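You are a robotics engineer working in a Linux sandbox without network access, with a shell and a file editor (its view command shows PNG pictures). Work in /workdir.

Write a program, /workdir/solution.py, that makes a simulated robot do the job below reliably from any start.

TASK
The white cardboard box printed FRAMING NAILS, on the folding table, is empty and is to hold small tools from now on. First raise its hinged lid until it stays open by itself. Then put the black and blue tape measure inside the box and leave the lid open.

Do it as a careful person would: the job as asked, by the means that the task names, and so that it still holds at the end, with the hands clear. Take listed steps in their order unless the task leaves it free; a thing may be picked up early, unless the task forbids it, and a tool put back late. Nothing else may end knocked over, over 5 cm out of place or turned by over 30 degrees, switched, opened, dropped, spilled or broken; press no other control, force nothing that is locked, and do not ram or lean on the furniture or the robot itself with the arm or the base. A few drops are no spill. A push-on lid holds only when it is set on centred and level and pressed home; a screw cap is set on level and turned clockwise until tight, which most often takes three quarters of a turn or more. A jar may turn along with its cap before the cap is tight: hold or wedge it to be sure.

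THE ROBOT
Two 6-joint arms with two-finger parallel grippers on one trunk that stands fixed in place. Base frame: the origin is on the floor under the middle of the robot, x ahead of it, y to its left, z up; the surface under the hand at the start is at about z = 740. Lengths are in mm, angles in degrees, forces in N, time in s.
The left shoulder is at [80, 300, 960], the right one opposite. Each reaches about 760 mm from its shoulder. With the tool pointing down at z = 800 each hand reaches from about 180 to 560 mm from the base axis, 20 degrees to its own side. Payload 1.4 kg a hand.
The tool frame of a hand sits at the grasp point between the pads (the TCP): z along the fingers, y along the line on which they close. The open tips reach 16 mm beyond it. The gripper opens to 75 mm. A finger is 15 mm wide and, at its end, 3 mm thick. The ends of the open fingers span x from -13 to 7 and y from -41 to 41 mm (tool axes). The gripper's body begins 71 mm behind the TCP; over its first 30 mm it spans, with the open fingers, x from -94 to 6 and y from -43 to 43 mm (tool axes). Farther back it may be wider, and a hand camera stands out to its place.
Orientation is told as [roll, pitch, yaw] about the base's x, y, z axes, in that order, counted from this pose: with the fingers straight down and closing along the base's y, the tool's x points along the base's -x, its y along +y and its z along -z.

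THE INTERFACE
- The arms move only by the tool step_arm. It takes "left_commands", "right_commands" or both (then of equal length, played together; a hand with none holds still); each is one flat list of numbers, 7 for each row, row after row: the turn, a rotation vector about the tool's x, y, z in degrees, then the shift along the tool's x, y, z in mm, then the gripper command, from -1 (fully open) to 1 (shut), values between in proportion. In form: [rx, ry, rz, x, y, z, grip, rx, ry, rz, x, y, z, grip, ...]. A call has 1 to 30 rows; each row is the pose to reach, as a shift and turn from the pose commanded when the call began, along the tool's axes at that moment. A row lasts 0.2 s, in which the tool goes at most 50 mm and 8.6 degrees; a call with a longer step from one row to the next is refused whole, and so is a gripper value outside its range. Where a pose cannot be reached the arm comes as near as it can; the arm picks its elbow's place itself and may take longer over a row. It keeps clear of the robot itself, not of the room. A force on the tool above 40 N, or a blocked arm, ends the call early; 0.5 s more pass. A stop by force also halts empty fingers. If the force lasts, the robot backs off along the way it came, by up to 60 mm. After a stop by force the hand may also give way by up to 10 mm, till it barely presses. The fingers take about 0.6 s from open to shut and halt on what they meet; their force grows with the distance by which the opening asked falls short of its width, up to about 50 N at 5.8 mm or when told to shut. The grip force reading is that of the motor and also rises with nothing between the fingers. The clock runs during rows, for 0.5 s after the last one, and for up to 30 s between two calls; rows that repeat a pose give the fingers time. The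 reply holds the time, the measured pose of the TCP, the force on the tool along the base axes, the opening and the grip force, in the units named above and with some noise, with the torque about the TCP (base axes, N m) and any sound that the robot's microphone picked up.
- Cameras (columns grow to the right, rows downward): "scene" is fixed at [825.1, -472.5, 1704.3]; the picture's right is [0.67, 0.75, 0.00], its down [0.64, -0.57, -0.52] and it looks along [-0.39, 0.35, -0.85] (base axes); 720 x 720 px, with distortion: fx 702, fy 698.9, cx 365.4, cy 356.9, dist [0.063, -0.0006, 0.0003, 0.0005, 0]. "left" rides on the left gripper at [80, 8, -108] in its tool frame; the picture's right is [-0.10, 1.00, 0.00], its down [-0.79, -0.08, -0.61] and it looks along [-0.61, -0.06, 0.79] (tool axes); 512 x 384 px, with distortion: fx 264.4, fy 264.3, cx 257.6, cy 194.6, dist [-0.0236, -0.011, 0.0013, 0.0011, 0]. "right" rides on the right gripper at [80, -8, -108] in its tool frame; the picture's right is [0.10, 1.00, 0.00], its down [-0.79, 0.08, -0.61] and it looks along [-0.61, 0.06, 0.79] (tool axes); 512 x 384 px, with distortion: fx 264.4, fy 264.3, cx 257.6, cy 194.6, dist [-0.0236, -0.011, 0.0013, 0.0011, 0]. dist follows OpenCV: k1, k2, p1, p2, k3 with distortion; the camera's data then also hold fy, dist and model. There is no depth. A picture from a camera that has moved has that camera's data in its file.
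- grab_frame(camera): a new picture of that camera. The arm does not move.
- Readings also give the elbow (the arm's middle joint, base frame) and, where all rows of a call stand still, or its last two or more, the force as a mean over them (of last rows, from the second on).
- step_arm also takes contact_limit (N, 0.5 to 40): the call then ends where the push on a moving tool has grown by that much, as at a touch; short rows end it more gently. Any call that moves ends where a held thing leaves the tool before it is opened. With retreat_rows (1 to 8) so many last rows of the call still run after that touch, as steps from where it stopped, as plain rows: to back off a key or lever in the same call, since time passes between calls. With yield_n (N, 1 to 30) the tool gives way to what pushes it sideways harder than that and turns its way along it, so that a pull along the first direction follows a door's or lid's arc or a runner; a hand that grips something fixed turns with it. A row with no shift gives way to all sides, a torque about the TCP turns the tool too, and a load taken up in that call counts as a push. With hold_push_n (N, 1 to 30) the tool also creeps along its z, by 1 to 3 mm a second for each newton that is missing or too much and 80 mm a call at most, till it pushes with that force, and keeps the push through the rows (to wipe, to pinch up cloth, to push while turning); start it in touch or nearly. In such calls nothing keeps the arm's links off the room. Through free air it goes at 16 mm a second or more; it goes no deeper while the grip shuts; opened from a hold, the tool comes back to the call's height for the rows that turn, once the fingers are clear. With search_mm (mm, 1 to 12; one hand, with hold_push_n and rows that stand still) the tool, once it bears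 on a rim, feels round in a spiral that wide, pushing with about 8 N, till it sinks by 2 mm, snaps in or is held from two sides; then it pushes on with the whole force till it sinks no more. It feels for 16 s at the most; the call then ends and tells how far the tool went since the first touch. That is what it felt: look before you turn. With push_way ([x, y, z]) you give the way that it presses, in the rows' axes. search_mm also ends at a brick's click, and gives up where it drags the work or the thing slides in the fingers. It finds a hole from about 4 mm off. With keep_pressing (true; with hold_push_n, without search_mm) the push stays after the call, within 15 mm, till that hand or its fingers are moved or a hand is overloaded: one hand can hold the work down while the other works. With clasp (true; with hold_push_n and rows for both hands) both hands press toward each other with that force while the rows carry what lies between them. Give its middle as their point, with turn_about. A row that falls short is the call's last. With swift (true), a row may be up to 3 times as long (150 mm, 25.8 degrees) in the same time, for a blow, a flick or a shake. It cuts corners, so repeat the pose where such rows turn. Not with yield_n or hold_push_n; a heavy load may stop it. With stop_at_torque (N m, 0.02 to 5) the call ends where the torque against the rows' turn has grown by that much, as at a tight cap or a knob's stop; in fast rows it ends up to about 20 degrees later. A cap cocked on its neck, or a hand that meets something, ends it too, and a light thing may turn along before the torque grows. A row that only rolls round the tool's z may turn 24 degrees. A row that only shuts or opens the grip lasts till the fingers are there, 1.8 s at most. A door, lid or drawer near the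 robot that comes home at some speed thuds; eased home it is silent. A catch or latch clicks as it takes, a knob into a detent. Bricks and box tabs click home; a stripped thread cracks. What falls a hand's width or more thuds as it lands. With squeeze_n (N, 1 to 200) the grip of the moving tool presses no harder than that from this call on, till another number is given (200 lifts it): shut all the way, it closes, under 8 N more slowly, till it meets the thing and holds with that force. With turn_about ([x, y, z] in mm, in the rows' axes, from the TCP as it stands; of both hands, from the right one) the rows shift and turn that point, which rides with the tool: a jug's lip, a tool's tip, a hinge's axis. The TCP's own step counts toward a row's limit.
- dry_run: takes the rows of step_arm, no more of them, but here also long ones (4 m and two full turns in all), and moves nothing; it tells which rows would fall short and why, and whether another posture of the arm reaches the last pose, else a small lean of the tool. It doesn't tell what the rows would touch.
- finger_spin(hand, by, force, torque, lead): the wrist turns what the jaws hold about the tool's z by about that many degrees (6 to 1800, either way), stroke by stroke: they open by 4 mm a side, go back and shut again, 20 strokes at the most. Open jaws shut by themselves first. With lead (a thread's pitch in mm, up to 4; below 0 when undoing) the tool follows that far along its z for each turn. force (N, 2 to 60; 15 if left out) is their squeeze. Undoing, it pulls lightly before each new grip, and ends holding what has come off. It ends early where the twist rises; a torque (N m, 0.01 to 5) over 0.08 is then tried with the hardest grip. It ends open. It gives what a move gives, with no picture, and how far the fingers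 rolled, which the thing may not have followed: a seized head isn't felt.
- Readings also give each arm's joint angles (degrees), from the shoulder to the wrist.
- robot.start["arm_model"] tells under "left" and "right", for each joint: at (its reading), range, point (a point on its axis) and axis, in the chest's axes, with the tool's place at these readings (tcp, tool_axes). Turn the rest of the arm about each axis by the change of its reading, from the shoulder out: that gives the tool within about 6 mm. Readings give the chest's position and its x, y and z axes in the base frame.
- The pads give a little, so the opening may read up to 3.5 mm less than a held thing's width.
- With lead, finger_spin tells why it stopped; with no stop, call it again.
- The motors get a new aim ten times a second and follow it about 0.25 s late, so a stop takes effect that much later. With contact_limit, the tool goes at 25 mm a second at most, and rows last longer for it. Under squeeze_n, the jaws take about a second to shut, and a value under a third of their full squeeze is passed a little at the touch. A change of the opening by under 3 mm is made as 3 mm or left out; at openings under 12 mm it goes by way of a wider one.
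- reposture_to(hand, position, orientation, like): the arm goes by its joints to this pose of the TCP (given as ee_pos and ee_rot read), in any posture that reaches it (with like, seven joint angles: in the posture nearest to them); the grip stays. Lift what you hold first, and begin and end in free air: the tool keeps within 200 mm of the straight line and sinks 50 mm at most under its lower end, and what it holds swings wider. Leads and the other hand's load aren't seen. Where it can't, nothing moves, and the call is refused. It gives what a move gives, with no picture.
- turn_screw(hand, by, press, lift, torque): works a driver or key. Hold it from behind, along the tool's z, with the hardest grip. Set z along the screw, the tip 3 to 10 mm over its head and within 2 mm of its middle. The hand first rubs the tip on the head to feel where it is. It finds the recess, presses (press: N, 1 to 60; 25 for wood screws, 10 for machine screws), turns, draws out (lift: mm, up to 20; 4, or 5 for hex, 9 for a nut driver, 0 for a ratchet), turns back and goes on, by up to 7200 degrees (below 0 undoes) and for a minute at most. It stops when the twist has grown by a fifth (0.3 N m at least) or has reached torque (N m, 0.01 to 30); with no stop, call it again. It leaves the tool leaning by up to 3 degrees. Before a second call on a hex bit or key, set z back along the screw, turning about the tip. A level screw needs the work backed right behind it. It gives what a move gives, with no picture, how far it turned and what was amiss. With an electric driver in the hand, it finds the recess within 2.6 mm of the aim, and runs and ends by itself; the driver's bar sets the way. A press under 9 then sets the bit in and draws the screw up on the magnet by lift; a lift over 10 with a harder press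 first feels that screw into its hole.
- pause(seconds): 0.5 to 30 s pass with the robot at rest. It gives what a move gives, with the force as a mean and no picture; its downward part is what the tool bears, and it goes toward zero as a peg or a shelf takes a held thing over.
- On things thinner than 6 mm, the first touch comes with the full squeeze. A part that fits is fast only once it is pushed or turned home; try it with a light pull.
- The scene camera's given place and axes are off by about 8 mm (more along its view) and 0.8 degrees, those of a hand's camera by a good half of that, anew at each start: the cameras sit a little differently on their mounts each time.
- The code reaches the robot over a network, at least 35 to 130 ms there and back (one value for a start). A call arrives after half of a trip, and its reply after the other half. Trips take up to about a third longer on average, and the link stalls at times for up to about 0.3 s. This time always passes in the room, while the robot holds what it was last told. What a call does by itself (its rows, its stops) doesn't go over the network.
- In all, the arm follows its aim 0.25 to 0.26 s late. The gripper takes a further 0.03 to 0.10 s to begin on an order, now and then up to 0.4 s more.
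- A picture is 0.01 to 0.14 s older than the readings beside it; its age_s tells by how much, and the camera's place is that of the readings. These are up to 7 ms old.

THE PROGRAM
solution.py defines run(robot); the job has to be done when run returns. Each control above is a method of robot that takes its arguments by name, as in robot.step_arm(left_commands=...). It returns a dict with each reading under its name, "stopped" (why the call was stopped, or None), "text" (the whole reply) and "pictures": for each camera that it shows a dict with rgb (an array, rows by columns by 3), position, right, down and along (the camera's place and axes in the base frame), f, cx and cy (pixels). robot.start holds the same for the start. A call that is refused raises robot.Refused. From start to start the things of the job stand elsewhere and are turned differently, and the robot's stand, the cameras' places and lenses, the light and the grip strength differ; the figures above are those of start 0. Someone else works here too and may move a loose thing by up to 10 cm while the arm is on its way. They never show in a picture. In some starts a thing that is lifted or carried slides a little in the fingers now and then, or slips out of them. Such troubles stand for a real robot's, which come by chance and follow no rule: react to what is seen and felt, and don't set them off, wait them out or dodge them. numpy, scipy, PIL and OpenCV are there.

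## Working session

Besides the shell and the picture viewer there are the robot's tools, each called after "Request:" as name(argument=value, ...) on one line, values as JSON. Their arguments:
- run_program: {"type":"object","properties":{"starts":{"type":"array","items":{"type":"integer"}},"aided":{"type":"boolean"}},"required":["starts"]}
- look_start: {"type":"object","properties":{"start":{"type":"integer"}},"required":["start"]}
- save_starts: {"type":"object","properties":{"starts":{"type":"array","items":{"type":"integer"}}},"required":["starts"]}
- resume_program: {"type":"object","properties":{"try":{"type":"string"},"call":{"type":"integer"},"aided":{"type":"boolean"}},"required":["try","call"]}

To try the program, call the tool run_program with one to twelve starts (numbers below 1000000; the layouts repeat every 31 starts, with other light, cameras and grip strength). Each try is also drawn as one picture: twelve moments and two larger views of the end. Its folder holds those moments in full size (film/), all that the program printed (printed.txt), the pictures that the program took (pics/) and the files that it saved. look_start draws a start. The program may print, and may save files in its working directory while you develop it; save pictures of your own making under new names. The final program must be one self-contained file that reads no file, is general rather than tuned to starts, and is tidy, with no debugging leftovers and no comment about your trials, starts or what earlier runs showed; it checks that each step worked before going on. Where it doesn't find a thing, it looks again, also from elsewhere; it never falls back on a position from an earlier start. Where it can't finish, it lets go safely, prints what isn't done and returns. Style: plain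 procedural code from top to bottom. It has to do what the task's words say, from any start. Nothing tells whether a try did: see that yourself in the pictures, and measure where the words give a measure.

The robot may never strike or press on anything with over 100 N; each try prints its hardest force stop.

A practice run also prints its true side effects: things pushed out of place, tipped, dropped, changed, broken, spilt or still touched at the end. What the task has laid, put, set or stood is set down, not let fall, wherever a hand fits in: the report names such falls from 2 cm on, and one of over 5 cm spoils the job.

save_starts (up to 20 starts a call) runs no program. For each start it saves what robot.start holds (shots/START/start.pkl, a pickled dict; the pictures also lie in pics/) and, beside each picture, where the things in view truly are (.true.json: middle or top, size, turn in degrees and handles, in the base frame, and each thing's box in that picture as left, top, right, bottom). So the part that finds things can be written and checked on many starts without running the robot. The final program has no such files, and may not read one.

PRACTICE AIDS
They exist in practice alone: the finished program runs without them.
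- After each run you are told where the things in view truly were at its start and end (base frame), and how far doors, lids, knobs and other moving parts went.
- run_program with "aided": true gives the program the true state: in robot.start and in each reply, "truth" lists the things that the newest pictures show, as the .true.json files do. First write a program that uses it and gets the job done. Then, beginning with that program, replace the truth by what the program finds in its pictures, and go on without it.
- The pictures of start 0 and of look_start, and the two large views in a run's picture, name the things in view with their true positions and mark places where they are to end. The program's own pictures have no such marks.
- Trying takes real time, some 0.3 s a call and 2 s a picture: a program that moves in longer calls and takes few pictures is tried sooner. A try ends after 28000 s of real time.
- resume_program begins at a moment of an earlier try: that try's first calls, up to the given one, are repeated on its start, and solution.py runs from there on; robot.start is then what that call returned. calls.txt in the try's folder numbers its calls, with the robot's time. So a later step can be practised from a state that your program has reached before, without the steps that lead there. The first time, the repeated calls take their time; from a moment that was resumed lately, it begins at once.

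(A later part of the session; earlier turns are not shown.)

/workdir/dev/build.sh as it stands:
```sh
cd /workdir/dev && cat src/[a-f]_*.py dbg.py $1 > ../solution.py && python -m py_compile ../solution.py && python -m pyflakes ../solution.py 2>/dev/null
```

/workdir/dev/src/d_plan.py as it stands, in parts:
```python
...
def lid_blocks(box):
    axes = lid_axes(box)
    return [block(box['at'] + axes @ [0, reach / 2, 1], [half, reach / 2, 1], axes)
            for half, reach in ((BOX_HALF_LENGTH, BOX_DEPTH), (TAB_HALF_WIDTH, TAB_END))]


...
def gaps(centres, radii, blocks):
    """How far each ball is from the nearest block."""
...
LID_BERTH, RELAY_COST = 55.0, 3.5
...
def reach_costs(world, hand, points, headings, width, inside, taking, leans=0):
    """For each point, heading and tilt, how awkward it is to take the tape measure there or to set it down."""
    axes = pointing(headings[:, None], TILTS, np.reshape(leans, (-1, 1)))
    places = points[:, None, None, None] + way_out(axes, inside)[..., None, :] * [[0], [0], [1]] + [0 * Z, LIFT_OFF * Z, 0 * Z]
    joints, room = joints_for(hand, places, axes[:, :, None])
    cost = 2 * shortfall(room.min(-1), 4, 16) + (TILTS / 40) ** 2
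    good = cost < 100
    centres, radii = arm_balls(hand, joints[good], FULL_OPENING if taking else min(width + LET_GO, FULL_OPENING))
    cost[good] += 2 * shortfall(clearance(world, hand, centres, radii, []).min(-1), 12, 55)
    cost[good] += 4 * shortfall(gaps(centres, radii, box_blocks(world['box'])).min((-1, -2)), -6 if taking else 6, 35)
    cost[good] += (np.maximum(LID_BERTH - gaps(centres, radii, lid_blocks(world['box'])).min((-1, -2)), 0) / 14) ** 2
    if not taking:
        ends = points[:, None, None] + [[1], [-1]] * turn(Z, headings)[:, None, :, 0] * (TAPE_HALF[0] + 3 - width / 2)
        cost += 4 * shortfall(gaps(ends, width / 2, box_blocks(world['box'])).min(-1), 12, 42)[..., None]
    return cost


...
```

```bash
cd /workdir/dev; cat src/e_move.py src/f_job.py dbg.py
```

```text
# ---------------------------------------------------------------- moving

def note(world, reply):
    """Keep the newest readings."""
    for hand in HANDS:
        if hand + '_ee_pos' in reply:
            axes = Rotation.from_euler('xyz', reply[hand + '_ee_rot'], degrees=True).as_matrix() @ DOWN
            world['pose'][hand] = np.array(reply[hand + '_ee_pos'], float), axes
            world['opening'][hand] = float(reply[hand + '_opening'])
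    world['reply'] = reply
    return reply


def corrected(world, camera, picture):
    """The picture with the arms' poses, and its camera put in its true place as far as that is known by now."""
    picture = dict(picture, poses=dict(world['pose']))
    if camera == 'scene':
        return dict(picture, position=picture['position'] + world['scene_shift'])
    if world['opening'][camera] > FULL_OPENING - 1:
        world['finger_match'][camera] += finger_match(dict(world['mount'][camera], rgb=picture['rgb']))
    error = MOUNT_ERRORS[world['finger_match'][camera].argmax()]
    return dict(picture, position=picture['position'] - world['pose'][camera][1] @ error)


def snap(world, camera):
    picture = corrected(world, camera, note(world, world['robot'].grab_frame(camera=camera))['pictures'][camera])
    dbg_keep(world, camera, picture)
    return picture


def move(world, hand, poses, opening, step=25.0, rest=0, **limits):
    """Take the tool through the poses, leading each joint by its friction; tells whether it went without a stop."""
    way = [world['pose'][hand]]
    for position, axes in poses:
        last_position, last_axes = way[-1]
        twist = Rotation.from_matrix(last_axes.T @ axes).as_rotvec(degrees=True)
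        count = int(max(np.linalg.norm(position - last_position) / step, np.linalg.norm(twist) / 6)) + 1
        way += [(last_position + share * (position - last_position),
                 last_axes @ Rotation.from_rotvec(share * twist, degrees=True).as_matrix())
                for share in np.arange(1, count + 1) / count]
    joints = joints_for(hand, *map(np.array, zip(*way + way[-1:] * rest)))[0]
    lead = [world['lead'][hand]]
    for change in np.diff(joints, axis=0):
        lead.append(np.clip(lead[-1] + np.clip(3 * change, -JOINT_FRICTION, JOINT_FRICTION), -JOINT_FRICTION, JOINT_FRICTION))
    positions, axes, _ = arm_frames(hand, np.clip(joints + lead, JOINT_LOW, JOINT_HIGH))
    for first in range(0, len(joints) - 1, 30):
        part = slice(first + 1, first + 31)
        turns = Rotation.from_matrix(axes[first].T @ axes[part]).as_rotvec(degrees=True)
        rows = np.c_[turns, (positions[part] - positions[first]) @ axes[first],
                     np.full(len(turns), 1 - 2 * opening / FULL_OPENING)]
        try:
            reply = note(world, world['robot'].step_arm(**{hand + '_commands': rows.ravel().tolist()}, **limits))
        except world['robot'].Refused:
            dbg(world, hand, 'REFUSED %s' % np.round(rows, 1).tolist())
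            return False
        world['lead'][hand] = np.zeros(6) if reply['stopped'] else lead[part][-1]
        if reply['stopped']:
            dbg(world, hand, 'STOP ' + str(reply['stopped']))
            return False
    return True


def settle(world, hand, pose, opening, within=2.0):
    """Make up for the sag and friction of the joints; tells whether the tool is about at the pose."""
    for _ in range(3):
        if np.linalg.norm(world['pose'][hand][0] - pose[0]) < within or not move(world, hand, [pose], opening):
            break
    return np.linalg.norm(world['pose'][hand][0] - pose[0]) < 10


def travel(world, hand, pose, opening):
    """Go to a pose by a way that keeps clear of everything; tells whether the tool got there."""
    way = plan_way(world, hand, joints_for(hand, *pose)[0], max(opening, world['opening'][hand]))
    if way is None:
        dbg(world, hand, 'NO WAY')
        return False
    positions, axes, _ = arm_frames(hand, way)
    effort = np.maximum(np.linalg.norm(np.diff(positions, axis=0), axis=1) / 27, angle_between(axes[1:], axes[:-1]) / 5.5)
    effort = np.r_[0, np.cumsum(effort + 1e-6)]
    even = np.linspace(0, effort[-1], int(effort[-1]) + 2)[1:]
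    positions, axes, _ = arm_frames(hand, np.stack([np.interp(even, effort, angles) for angles in way.T], 1))
    return move(world, hand, zip(positions, axes), opening, 30) and settle(world, hand, pose, opening, 5)


def folded(hand, swing):
    """The joint angles of an arm that is drawn in high over the table and swung out to its own side."""
    return np.array([np.sign(SHOULDERS[hand][1]) * swing, -25, 115, 55, 0, 0], float)


def park(world, hand):
    """Fold the arm away, where it hides the least from the scene camera; tells whether it got there."""
    joints = np.array([folded(hand, swing) for swing in (45, 30, 60, 15, 75, 90)])
    centres, radii = arm_balls(hand, joints, FULL_OPENING)
    cost = 0.05 * np.arange(len(joints)) + shortfall(clearance(world, hand, centres, radii, box_blocks(world['box'])), 5, 50)
    for sight in [box_middle(world['box']) if world['box'] else TABLE_MIDDLE, world['tape_seen_at']]:
        ray = (world['eye'] - sight) / np.linalg.norm(world['eye'] - sight)
        aside = (np.linalg.norm(np.cross(centres - sight, ray), axis=-1) - radii).min(-1)
        cost += (np.maximum(170 - aside, 0) / 100) ** 2
    pose = world['parked'][hand] = arm_frames(hand, joints[cost.argmin()])[:2]
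    return np.linalg.norm(world['pose'][hand][0] - pose[0]) < 15 or travel(world, hand, pose, FULL_OPENING)


def reach_out(world, hand, pose, opening):
    """Travel with one hand after the other has been put away."""
    park(world, other_hand(hand))
    return travel(world, hand, pose, opening)

# ---------------------------------------------------------------- looking

def survey(world):
    """Draw both arms in, and take pictures of the table from each hand on the way."""
    pictures = []
    for hand in HANDS:
        for swing in (-20, 45):
            travel(world, hand, arm_frames(hand, folded(hand, swing))[:2], FULL_OPENING)
            pictures.append(snap(world, hand))
    return pictures


def view_from_hand(world, spot):
    """A picture of the spot from a hand that goes over it, or None."""
    view = plan_view(world, spot)
    return snap(world, view[0]) if view and reach_out(world, *view, FULL_OPENING) else None


def spots_round(near):
    """Places to look at, one after the other, for something that should be near a point."""
    spots = grid((280, 430, 580), range(-360, 361, 180), [TABLE + 30])
    return [np.r_[near[:2], TABLE + 30], *spots[np.argsort(np.linalg.norm(spots - near, axis=1))]]


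def arms_in_front(world):
    return [part for hand in HANDS for part in arm_blocks(world, hand)]


def look_for_box(world, pictures):
    """Find the box in the pictures or else from a hand; tells whether it was found."""
    box, before = None, world['box']
    for picture in pictures:
        box = box or find_box(picture, before, arms_in_front(world))
    for spot in [] if box else spots_round(box_middle(before) if before else TABLE_MIDDLE)[:4 if before else None]:
        picture = view_from_hand(world, spot + 60 * Z)
        box = picture and find_box(picture, before, [])
        if box:
            break
    dbg(world, 'box', dbg_box(world, box))
    world['box'] = box or before
    return bool(box)


def tape_is_in_box(world):
    return bool(world['tape']) and in_box(world['box'], world['tape']['at'])


def saw_tape(world, tape):
    world['tape'] = tape
    if tape:
        world['tape_seen_at'] = tape['at']
    dbg(world, 'tape', dbg_tape(world, tape))
    return tape


def look_for_tape(world, scene):
    """Find the tape measure in the scene's picture or else from a hand; where it is hidden, it is taken to have stayed."""
    if world['tape']:
        return saw_tape(world, find_tape(scene, world['tape']['at'], 130) or world['tape'])
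    if saw_tape(world, find_tape(scene, TABLE_MIDDLE, 450, ruled_out=world['ruled_out'])):
        return world['tape']
    in_the_box = [box_middle(world['box']) - 50 * Z] if lid_is_open(world['box']) else []
    first, *others = spots_round(world['tape_seen_at'])
    for spot in [first] + in_the_box + others:
        picture = view_from_hand(world, spot)
        if picture and saw_tape(world, find_tape(picture, spot, 200)):
            return world['tape']
    return None


def box_has_stayed(world):
    """Look whether the box is still where it was, and if not, take note of its new place."""
    box = find_box(snap(world, 'scene'), world['box'], arms_in_front(world))
    dbg(world, 'stay', dbg_box(world, box))
    if box and box_has_moved(world['box'], box):
        world['box'] = box
        return False
    return True


# ---------------------------------------------------------------- raising the lid

def shift_scene(world, shift):
    """Correct the scene camera's place, and that of the things it has shown, by what a hand has measured."""
    world['scene_shift'] = world['scene_shift'] + shift
    for name in ('box', 'tape'):
        world[name] = world[name] and dict(world[name], at=world[name]['at'] + shift)


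def raise_lid(world):
    """Hook the shut fingertips under the tab and take it round the hinge; gives up where something is amiss."""
    box, plan = world['box'], plan_lid(world)
    if not plan:
        return
    hand, origin, skew = plan['hand'], box['at'], np.eye(3)
    dbg(world, hand, 'lid plan %.1f %s' % (plan['cost'], np.round(plan['dbg'], 1)))
    if not reach_out(world, hand, plan['look'], 0):
        return
    count, seen_origin, seen_axes = read_lid_from_hand(snap(world, hand), box)
    if count >= 25:
        position, skew = world['pose'][hand][0], lid_axes(box) @ seen_axes.T
        origin = position + skew @ (seen_origin - position)
    dbg(world, hand, 'lettering %d off %s skew %.1f' % (count, (origin - box['at']).round(), angle_between(skew, np.eye(3))))
    if np.linalg.norm(origin - box['at']) > 65 or angle_between(skew, np.eye(3)) > 14 or not box_has_stayed(world):
        return
    shift_scene(world, (origin - box['at']) * [1, 1, 0])
    axes = skew.T @ box_axes(box) @ plan['axes']
    outside, under, *arc, away = [(origin + box_axes(box) @ place, axes) for place in plan['places']]
    above = (outside[0] + 50 * Z, axes)
    if not (move(world, hand, [above], 0) and move(world, hand, [outside], 0) and settle(world, hand, outside, 0, 3)
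            and box_has_stayed(world)):
        move(world, hand, [above], 0)
        return
    if not (move(world, hand, [under], 0, 10) and settle(world, hand, under, 0, 2.5)):
        move(world, hand, [outside, above], 0)
        return
    if move(world, hand, arc, 0, 14):
        move(world, hand, [away], 0)
        world['box'] = dict(world['box'], lid=LID_AIM)
    else:
        move(world, hand, [(world['pose'][hand][0] - 60 * axes[:, 2], axes)], 0)
        world['box'] = find_box(snap(world, 'scene'), world['box'], arms_in_front(world)) or world['box']


# ---------------------------------------------------------------- carrying the tape measure

def aim_at_tape(world, take):
    """Look at the tape measure from the hand, then again from nearer; gives the pose to grip it in, or None."""
    hand, (point, across, width) = take['hand'], grip_on(world['tape'])
    twist, standing = take['heading'] - across, width < 50
    looks = ((55, 1.0, 0.65), (25, 0.6, 0)) if standing else ((55, 1.0, 0.65), (25, 1.0, 0.4), (15, 0.8, 0))
    for allowed, trust, share in looks:
        ground = TABLE + BOX_FLOOR * take['from_box']
        if not saw_tape(world, find_tape(snap(world, hand), point, 130, ground, expected=world['tape'])):
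            world['ruled_out'].append(point)
            world['missed'].append((hand, world['pose'][hand][1]))
            return None
        new_point, new_across, new_width = grip_on(world['tape'])
        turned = (new_across - across + 90) % 180 - 90
        if np.linalg.norm(new_point - point) > allowed or abs(turned) > 25 or new_width != width:
            return None
        point, across = point + trust * (new_point - point), across + 0.6 * turned
        axes = pointing(across + twist, take['tilt'], take['lean'])
        if share:
            nearer = (point + share * way_out(axes, take['from_box']), axes)
            move(world, hand, [nearer], FULL_OPENING, 15)
            settle(world, hand, nearer, FULL_OPENING, 5)
    return point, axes


def take_tape(world):
    """Grip the tape measure where it is; gives the plan by which it is held, or None."""
    for _ in range(4):
        take = world['tape'] and plan_take(world)
        if not take or take['cost'] >= 100:
            return None
        hand, axes = take['hand'], pointing(take['heading'], take['tilt'], take['lean'])
        out = way_out(axes, take['from_box'])
        look = (grip_on(world['tape'])[0] + out, axes)
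        dbg(world, hand, 'take %.1f heading %.0f tilt %.0f lean %.0f inside %s' % (take['cost'], take['heading'], take['tilt'], take['lean'], take['inside']))
        if not reach_out(world, hand, look, FULL_OPENING):
            world['missed'].append((hand, axes))
            return None
        grip = aim_at_tape(world, take)
        if not grip:
            move(world, hand, [look], FULL_OPENING, 15)
            continue
        if move(world, hand, [grip], FULL_OPENING, 8) and settle(world, hand, grip, FULL_OPENING, 4):
            move(world, hand, [world['pose'][hand]], 0, rest=3)
            dbg(world, hand, 'gripped %.1f err %s' % (world['opening'][hand], (world['pose'][hand][0] - grip[0]).round(1)))
            if -8 < world['opening'][hand] - take['width'] < (15 if take['width'] < 50 else 5):
                world.update(holder=hand, tape=None, set_down=False, ruled_out=[], missed=[])
                return take
            move(world, hand, [world['pose'][hand]], FULL_OPENING, rest=3)
        dbg(world, hand, 'MISSED %s' % [l for l in world['reply']['text'].splitlines() if 'reach' in l])
        world['missed'].append((hand, axes))
        move(world, hand, [(grip[0] + out, grip[1])], FULL_OPENING, 15)
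    return None


def still_held(world):
    """Whether the tape measure is still between the fingers; if not, it has to be looked for below them."""
    hand = world['holder']
    if hand and world['reply']['stopped']:
        move(world, hand, [world['pose'][hand]], 0, rest=2)
    if hand and world['opening'][hand] < 15:
        dbg(world, hand, 'LOST')
        world.update(holder=None, tape_seen_at=world['pose'][hand][0])
    return bool(world['holder'])


def feel_down(world, hand, pose):
    """Lower the held tape measure till the tool no longer follows; tells how far above the pose that is."""
    move(world, hand, [(pose[0] + 15 * Z, pose[1])], 0, 8, contact_limit=14)
    lag = 0
    for _ in range(30):
        height = world['pose'][hand][0][2]
        if lag > 11 or height < pose[0][2] - 25 or not still_held(world):
            break
        move(world, hand, [(np.r_[pose[0][:2], height - 5], pose[1])], 0)
        sunk = height - world['pose'][hand][0][2]
        lag = lag + 5 - sunk if sunk < 2.5 else 0
        dbg(world, hand, 'down %.1f sunk %.1f fz %.1f' % (world['pose'][hand][0][2] - pose[0][2], sunk, world['reply'][hand + '_force'][2]))
    return world['pose'][hand][0][2] - pose[0][2]


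def let_go(world, take, inside):
    """Ease off from the tape measure that has been set down, open the fingers and draw back."""
    hand, opening = take['hand'], min(take['width'] + LET_GO, FULL_OPENING)
    position, axes = world['pose'][hand]
    move(world, hand, [(position + 7 * Z, axes)], 0)
    move(world, hand, [world['pose'][hand]], opening, rest=3)
    world.update(holder=None, set_down=True, tape_seen_at=position)
    dbg(world, hand, 'let go')
    move(world, hand, [(world['pose'][hand][0] + way_out(axes, inside), axes)], opening, 12)


def set_down(world, take, pose, inside):
    """Bring the tape measure over the pose and set it down there; tells whether that was done."""
    hand, out = take['hand'], (pose[0] + way_out(pose[1], inside), pose[1])
    if not (travel(world, hand, out, 0) and still_held(world) and box_has_stayed(world)):
        return False
    if not inside:
        move(world, hand, [(pose[0] + LIFT_OFF * Z, pose[1])], 0, 15)
    if still_held(world) and feel_down(world, hand, pose) < 35 and still_held(world):
        let_go(world, take, inside)
        return True
    move(world, hand, [out], 0, 15)
    return False


def carry_tape(world):
    """Take the tape measure and set it down in the box, or on the way there, and look whether it is there."""
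    take = take_tape(world)
    if not take:
        return
    hand, (position, axes) = take['hand'], world['pose'][take['hand']]
    cost, pose, inside = plan_put(world, take)
    lift = [(position + (OVER_RIM if take['from_box'] else LIFT_OFF) * Z, axes)]
    if not move(world, hand, lift, 0, 12) and still_held(world):
        move(world, hand, lift, 0, 6)
    for attempt in range(5):
        if not still_held(world):
            return
        if cost >= 100 or attempt >= 3:
            pose, inside = (position, axes), take['from_box']
        dbg(world, hand, 'put %.1f inside %s open %.1f' % (cost, inside, world['opening'][hand]))
        if set_down(world, take, pose, inside):
            spot = world['tape_seen_at'] - 12 * Z
            picture = view_from_hand(world, spot)
            tape = picture and find_tape(picture, spot, 70, TABLE + BOX_FLOOR * inside)
            saw_tape(world, tape and dict(tape, at=np.r_[spot[:2], tape['at'][2]]))
            return
        cost, pose, inside = plan_put(world, take)
    if still_held(world):
        feel_down(world, hand, (np.r_[world['pose'][hand][0][:2], position[2]], world['pose'][hand][1]))
        let_go(world, take, True)


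# ---------------------------------------------------------------- the job

def new_world(robot):
    """Everything that is known about the robot and the table, to begin with."""
    world = {'robot': robot, 'pose': {}, 'opening': {}, 'holder': None, 'set_down': False, 'box': None, 'tape': None,
             'tape_seen_at': TABLE_MIDDLE, 'ruled_out': [], 'missed': [], 'tall': [], 'scene_shift': np.zeros(3),
             'lead': {hand: np.zeros(6) for hand in HANDS},
             'parked': {hand: arm_frames(hand, folded(hand, 45))[:2] for hand in HANDS},
             'finger_match': {hand: -(MOUNT_ERRORS ** 2).sum(1) / 5000 for hand in HANDS}}
    pictures = note(world, robot.start)['pictures']
    world['eye'] = np.asarray(pictures['scene']['position'], float)
    world['mount'] = {hand: seen_from(pictures[hand], *world['pose'][hand]) for hand in HANDS}
    return world


def take_stock(world, pictures):
    """Put both arms away and look at the table; gives what is still to be done, or None."""
    for hand in HANDS:
        park(world, hand)
    scene = snap(world, 'scene')
    if not look_for_box(world, [scene] + pictures):
        return 'the box was not found'
    if not tape_is_in_box(world):
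        look_for_tape(world, scene)
    if pictures:
        world['tall'] = map_tall_things(world, pictures + [scene])
    world['bare'] = bare_spots(world, scene)
    if not lid_is_open(world['box']):
        return 'the lid is not open' + ('' if tape_is_in_box(world) else ' and the tape measure is not in the box')
    if not tape_is_in_box(world):
        return 'the tape measure is not in the box' if world['tape'] else 'the tape measure was not found'
    return None if world['set_down'] else 'the tape measure fell into the box and was not set down'


def lid_would_hinder(world):
    """Whether the tape measure stands where the raised lid would keep the hands from it."""
    now = plan_take(world)
    return not now['inside'] and now['cost'] < plan_take(with_lid_open(world))['cost'] - 2


def run(robot):
    world = new_world(robot)
    pictures = [corrected(world, hand, robot.start['pictures'][hand]) for hand in HANDS]
    undone = take_stock(world, pictures + survey(world))
    for _ in range(12):
        if not undone or undone.endswith('not found'):
            break
        if lid_is_open(world['box']) or (world['tape'] and not world['set_down'] and lid_would_hinder(world)):
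            carry_tape(world)
        else:
            raise_lid(world)
        undone = take_stock(world, [])
    dbg_end(world, undone)
    print(f'Not done: {undone}.' if undone else 'The lid is open and the tape measure is in the box.')

import pickle

def thing(world, name):
    for t in world['reply'].get('truth') or []:
        world.setdefault('truth', {})[t['name']] = t
    return world.get('truth', {}).get(name)

def true_box(world):
    l = thing(world, 'framing nail box lid')
    if l: return {'at': np.array(l['pivot']), 'yaw': np.degrees(np.arctan2(l['axis'][1], l['axis'][0])), 'lid': l['now']}

def dbg_box(world, box):
    if not box: return 'None'
    b = true_box(world)
    if not b: return '%s %.0f lid %.0f %s' % (box_middle(box)[:2].round(), box['yaw'], box['lid'], np.round(box['dbg']))
    return 'err %s %.0f lid %.0f %s' % ((box_middle(box) - box_middle(b))[:2].round(), (box['yaw'] - b['yaw'] + 180) % 360 - 180, box['lid'], np.round(box['dbg']))

def dbg_tape(world, tape):
    if not tape: return 'None'
    t = thing(world, 'tape measure'); p, h, w = grip_on(tape)
    if not t: return '%s %.0f w%.0f score %.2f' % (tape['at'].round(), h, w, tape['dbg'][0])
    return 'err %s %.0f w%.0f score %.2f' % ((tape['at'] - t['centre']).round(), (h - t['yaw'] + 90) % 180 - 90, w, tape['dbg'][0])

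def dbg_keep(world, camera, picture):
    thing(world, '')
    world.setdefault('kept', []).append({'camera': camera, 'picture': dict(picture, rgb=cv2.imencode('.png', picture['rgb'])[1]), 'truth': dict(world.get('truth', {})), 'box': world['box'], 'tape': world['tape'], 'time': world.get('time', 0)})

def dbg_end(world, undone):
    dbg(world, 'end', str(undone))
    pickle.dump(world['kept'], open('kept.pkl', 'wb'))

def dbg(world, hand, text):
    b = true_box(world); r = world['reply']; t = thing(world, 'tape measure')
    extra = ''
    if b:
        b0 = world.setdefault('box0', b)
        now = ' | lid %.0f shift %s %.0f' % (b['lid'], ((box_middle(b) - box_middle(b0)) @ box_axes(b0)).round() + 0, (b['yaw'] - b0['yaw'] + 180) % 360 - 180 + 0.001)
        if now != world.get('box_was'): extra = world['box_was'] = now
    if t and (t['centre'], t['yaw'], t['tilt']) != world.get('tape_was'):
        extra += ' | tape %s %s %s' % (t['centre'], t['yaw'], t['tilt']); world['tape_was'] = (t['centre'], t['yaw'], t['tilt'])
    world['time'] = r.get('time', world.get('time', 0))
    open('log.txt', 'a').write('%5.1f %s %s%s\n' % (world['time'], hand, text, extra))
```

```bash
cd /workdir/dev; cat t10.py; python - <<'E'
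import re
p='src/d_plan.py'; s=open(p).read()
old="""    cost[good] += (np.maximum(LID_BERTH - gaps(centres, radii, lid_blocks(world['box'])).min((-1, -2)), 0) / 14) ** 2
    if not taking:
"""
new="""    if taking:
        cost[good] += (np.maximum(LID_BERTH - gaps(centres, radii, lid_blocks(world['box'])).min((-1, -2)), 0) / 14) ** 2
    else:
"""
assert old in s
open(p,'w').write(s.replace(old,new))
E
sh build.sh; time python t10.py
```

```text
from harness import *
import sys
exec(open('dbg.py').read())
for s in range(31):
    w,cl,d,th=trueworld(s); w['parked']=dict(w['pose'])
    body=block(box_middle(w['box']),[118,81,90],box_axes(w['box']))
    bare=grid(range(280,480,45),range(-200,281,60),[TABLE]); w['bare']=bare[gaps(bare+40*Z,0,[body])>70]
    pl=plan_lid(w); p0=plan_take(w)
    w['box']['lid']=119; p=plan_take(w)
    ax=pointing(p['heading'],p['tilt'],p['lean']); j,room=joints_for(p['hand'],grip_on(w['tape'])[0],ax); c,r=arm_balls(p['hand'],j,75); g=gaps(c,r,STAND)
    pl_=grip_on(w['tape'])[0]+np.array([0*Z,LIFT_OFF*Z,way_out(ax,False)]); lg=gaps(*arm_balls(p['hand'],joints_for(p['hand'],pl_,np.array([ax]*3))[0],75),lid_blocks(w['box'])).min()
    c_,po,ins=plan_put(w,p); pl_=po[0]+np.array([0*Z,LIFT_OFF*Z,way_out(po[1],ins)]); cr=arm_balls(p['hand'],joints_for(p['hand'],pl_,np.array([po[1]]*3))[0],58)
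    print('lidgap take %3.0f put %3.0f wall %3.0f aside %d'%(lg,gaps(*cr,lid_blocks(w['box'])).min(),gaps(*cr,wall_blocks(w['box'])).min(),(not p0['inside']) and p0['cost']<p['cost']-2),end=' ')
    print(s,w['tape']['at'].round(),'lid',pl and (pl['hand'][0],round(pl['cost'],1),np.round(pl['dbg'])),'take %s %.1f/%.1f h%.0f t%.0f'%(p['hand'][0],p['cost'],p0['cost'],p['heading'],p['tilt']),p['lean'],p['inside'],'stand %.0f ball %d'%(g.min(),g.argmin()))
lidgap take 106 put  23 wall  21 aside 0 0 [433.  71. 773.] lid ('r', np.float64(19.0), array([ 1., 10., 19., 12.,  1.])) take r 1.6/1.6 h0 t22 0.0 True stand 121 ball 29
lidgap take 280 put  53 wall  30 aside 0 1 [378. 191. 773.] lid ('r', np.float64(2.1), array([ 0., 15., 52., 28.,  1.])) take r 4.4/4.4 h10 t38 0.0 True stand 53 ball 29
lidgap take 139 put  38 wall  37 aside 0 2 [447. 116. 773.] lid ('r', np.float64(2.0), array([ 1., 18., 32., 38.,  1.])) take r 1.2/1.2 h30 t30 0.0 True stand 145 ball 29
lidgap take  96 put  21 wall  21 aside 0 3 [241.  88. 773.] lid ('r', np.float64(2.8), array([ 1., 45., 19., 41.,  1.])) take r 2.7/2.7 h74 t8 0.0 True stand 16 ball 6
lidgap take 282 put  54 wall  30 aside 0 4 [397. 203. 773.] lid ('r', np.float64(1.6), array([ 0., 14., 36., 38.,  1.])) take r 3.4/3.4 h26 t38 0.0 True stand 84 ball 29
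lidgap take  51 put  28 wall  34 aside 0 5 [448.  91. 773.] lid ('r', np.float64(1.9), array([ 1., 21., 40., 40.,  1.])) take r 3.2/3.2 h-37 t22 15.0 True stand 150 ball 29
lidgap take 120 put  20 wall  18 aside 0 6 [390. 203. 773.] lid ('r', np.float64(3.8), array([ 0., 11., 17., 29.,  1.])) take r 4.2/4.2 h49 t38 0.0 True stand 113 ball 29
lidgap take 230 put  37 wall  36 aside 0 7 [406. 123. 773.] lid ('r', np.float64(2.1), array([ 1., 27., 38., 32.,  1.])) take r 1.2/1.2 h85 t30 0.0 True stand 174 ball 36
lidgap take 240 put  25 wall  21 aside 0 8 [344.   1. 773.] lid ('r', np.float64(2.6), array([ 1., 20., 19., 45.,  1.])) take r 1.4/1.4 h66 t15 0.0 True stand 116 ball 29
lidgap take 184 put  24 wall  21 aside 0 9 [ 367. -102.  773.] lid ('r', np.float64(3.0), array([ 1., 12., 19., 37.,  1.])) take r 1.2/1.2 h37 t15 0.0 True stand 92 ball 29
lidgap take  33 put  22 wall  21 aside 0 10 [296. 138. 773.] lid ('r', np.float64(2.7), array([ 1., 20., 19., 45.,  1.])) take r 4.0/4.6 h127 t15 0.0 True stand 43 ball 8
lidgap take 184 put  25 wall  19 aside 0 11 [431. 134. 773.] lid ('l', np.float64(4.2), array([ 1., 12., 24., 19.,  1.])) take r 2.4/2.4 h43 t30 0.0 True stand 147 ball 29
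lidgap take  60 put  29 wall  35 aside 0 12 [342.   9. 773.] lid ('r', np.float64(3.5), array([ 0., 38., 17., 29.,  1.])) take r 0.8/0.8 h314 t22 0.0 True stand 70 ball 29
lidgap take  30 put  76 wall 167 aside 1 13 [343.  59. 773.] lid ('r', np.float64(1.6), array([ 0., 34., 46., 44.,  1.])) take l 10.5/4.9 h76 t-15 -15.0 False stand 111 ball 6
lidgap take  81 put  30 wall  35 aside 0 14 [303. 141. 773.] lid ('r', np.float64(1.6), array([ 0., 39., 46., 44.,  1.])) take r 0.8/0.8 h129 t22 0.0 True stand 56 ball 8
lidgap take  88 put  29 wall  35 aside 0 15 [397. -94. 773.] lid ('r', np.float64(2.8), array([ 1., 15., 44., 24.,  1.])) take r 0.8/0.8 h101 t22 0.0 True stand 161 ball 8
lidgap take 186 put  31 wall  36 aside 0 16 [224. 311. 773.] lid ('l', np.float64(1.6), array([ 1., 39., 45., 42.,  1.])) take l 4.9/4.9 h93 t22 15.0 True stand 13 ball 4
lidgap take  79 put 118 wall 212 aside 0 17 [439. 174. 773.] lid ('r', np.float64(2.7), array([ 1., 50., 19., 45.,  1.])) take l 4.3/4.2 h-97 t0 0.0 False stand 176 ball 36
lidgap take 168 put  25 wall  21 aside 0 18 [372. 211. 773.] lid ('l', np.float64(2.7), array([ 1., 18., 19., 45.,  1.])) take l 1.2/1.2 h20 t15 0.0 True stand 81 ball 29
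lidgap take  36 put  24 wall  21 aside 0 19 [438. 155. 773.] lid ('r', np.float64(1.6), array([ 1., 40., 43., 42.,  1.])) take l 6.6/4.7 h29 t15 -15.0 True stand 141 ball 29
lidgap take  46 put  35 wall  33 aside 0 20 [455. 136. 773.] lid ('r', np.float64(2.7), array([ 1., 54., 19., 45.,  1.])) take r 2.9/3.0 h58 t30 0.0 True stand 180 ball 36
lidgap take 285 put  25 wall  19 aside 0 21 [659. 164. 773.] lid ('l', np.float64(2.0), array([ 0., 14., 48., 33.,  1.])) take l 5.9/5.9 h34 t30 -15.0 True stand 181 ball 36
lidgap take 129 put  25 wall  21 aside 0 22 [232. 232. 773.] lid ('l', np.float64(1.6), array([ 0., 33., 46., 44.,  1.])) take l 3.7/3.7 h60 t8 0.0 True stand 12 ball 6
lidgap take 332 put  49 wall  91 aside 0 23 [436. 313. 773.] lid ('l', np.float64(4.5), array([ 0., 18., 15., 21.,  1.])) take l 6.3/6.3 h-82 t0 0.0 False stand 174 ball 36
lidgap take 251 put  33 wall  31 aside 0 24 [432.  16. 773.] lid ('r', np.float64(2.6), array([ 1., 17., 41., 29.,  1.])) take r 1.5/1.5 h-11 t30 0.0 True stand 113 ball 29
lidgap take  58 put  55 wall 145 aside 0 25 [305.   9. 773.] lid ('r', np.float64(1.8), array([ 1., 40., 44., 43.,  1.])) take l 5.2/4.4 h214 t8 0.0 False stand 43 ball 17
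lidgap take 243 put  24 wall  20 aside 0 26 [416. 153. 773.] lid ('l', np.float64(3.5), array([ 0., 21., 17., 29.,  1.])) take l 3.8/3.8 h-12 t30 0.0 True stand 98 ball 29
lidgap take 248 put  25 wall  17 aside 0 27 [260.  -3. 773.] lid ('r', np.float64(1.5), array([ 1., 15., 45., 42.,  1.])) take r 1.7/1.7 h-55 t0 0.0 True stand 47 ball 15
lidgap take 238 put  28 wall  34 aside 0 28 [435.  98. 773.] lid ('l', np.float64(2.5), array([ 0., 13., 38., 23.,  1.])) take r 1.0/0.9 h33 t22 0.0 True stand 144 ball 29
lidgap take 175 put  27 wall  17 aside 0 29 [440. 182. 773.] lid ('r', np.float64(2.8), array([ 1., 17., 41., 22.,  1.])) take l 2.7/2.7 h-10 t30 0.0 True stand 121 ball 29
lidgap take 265 put  30 wall  35 aside 0 30 [355. 162. 773.] lid ('r', np.float64(1.5), array([ 1., 28., 43., 42.,  1.])) take r 0.9/0.9 h74 t22 0.0 True stand 126 ball 6
real	2m40.018s
user	2m29.486s
sys	0m10.664s
```

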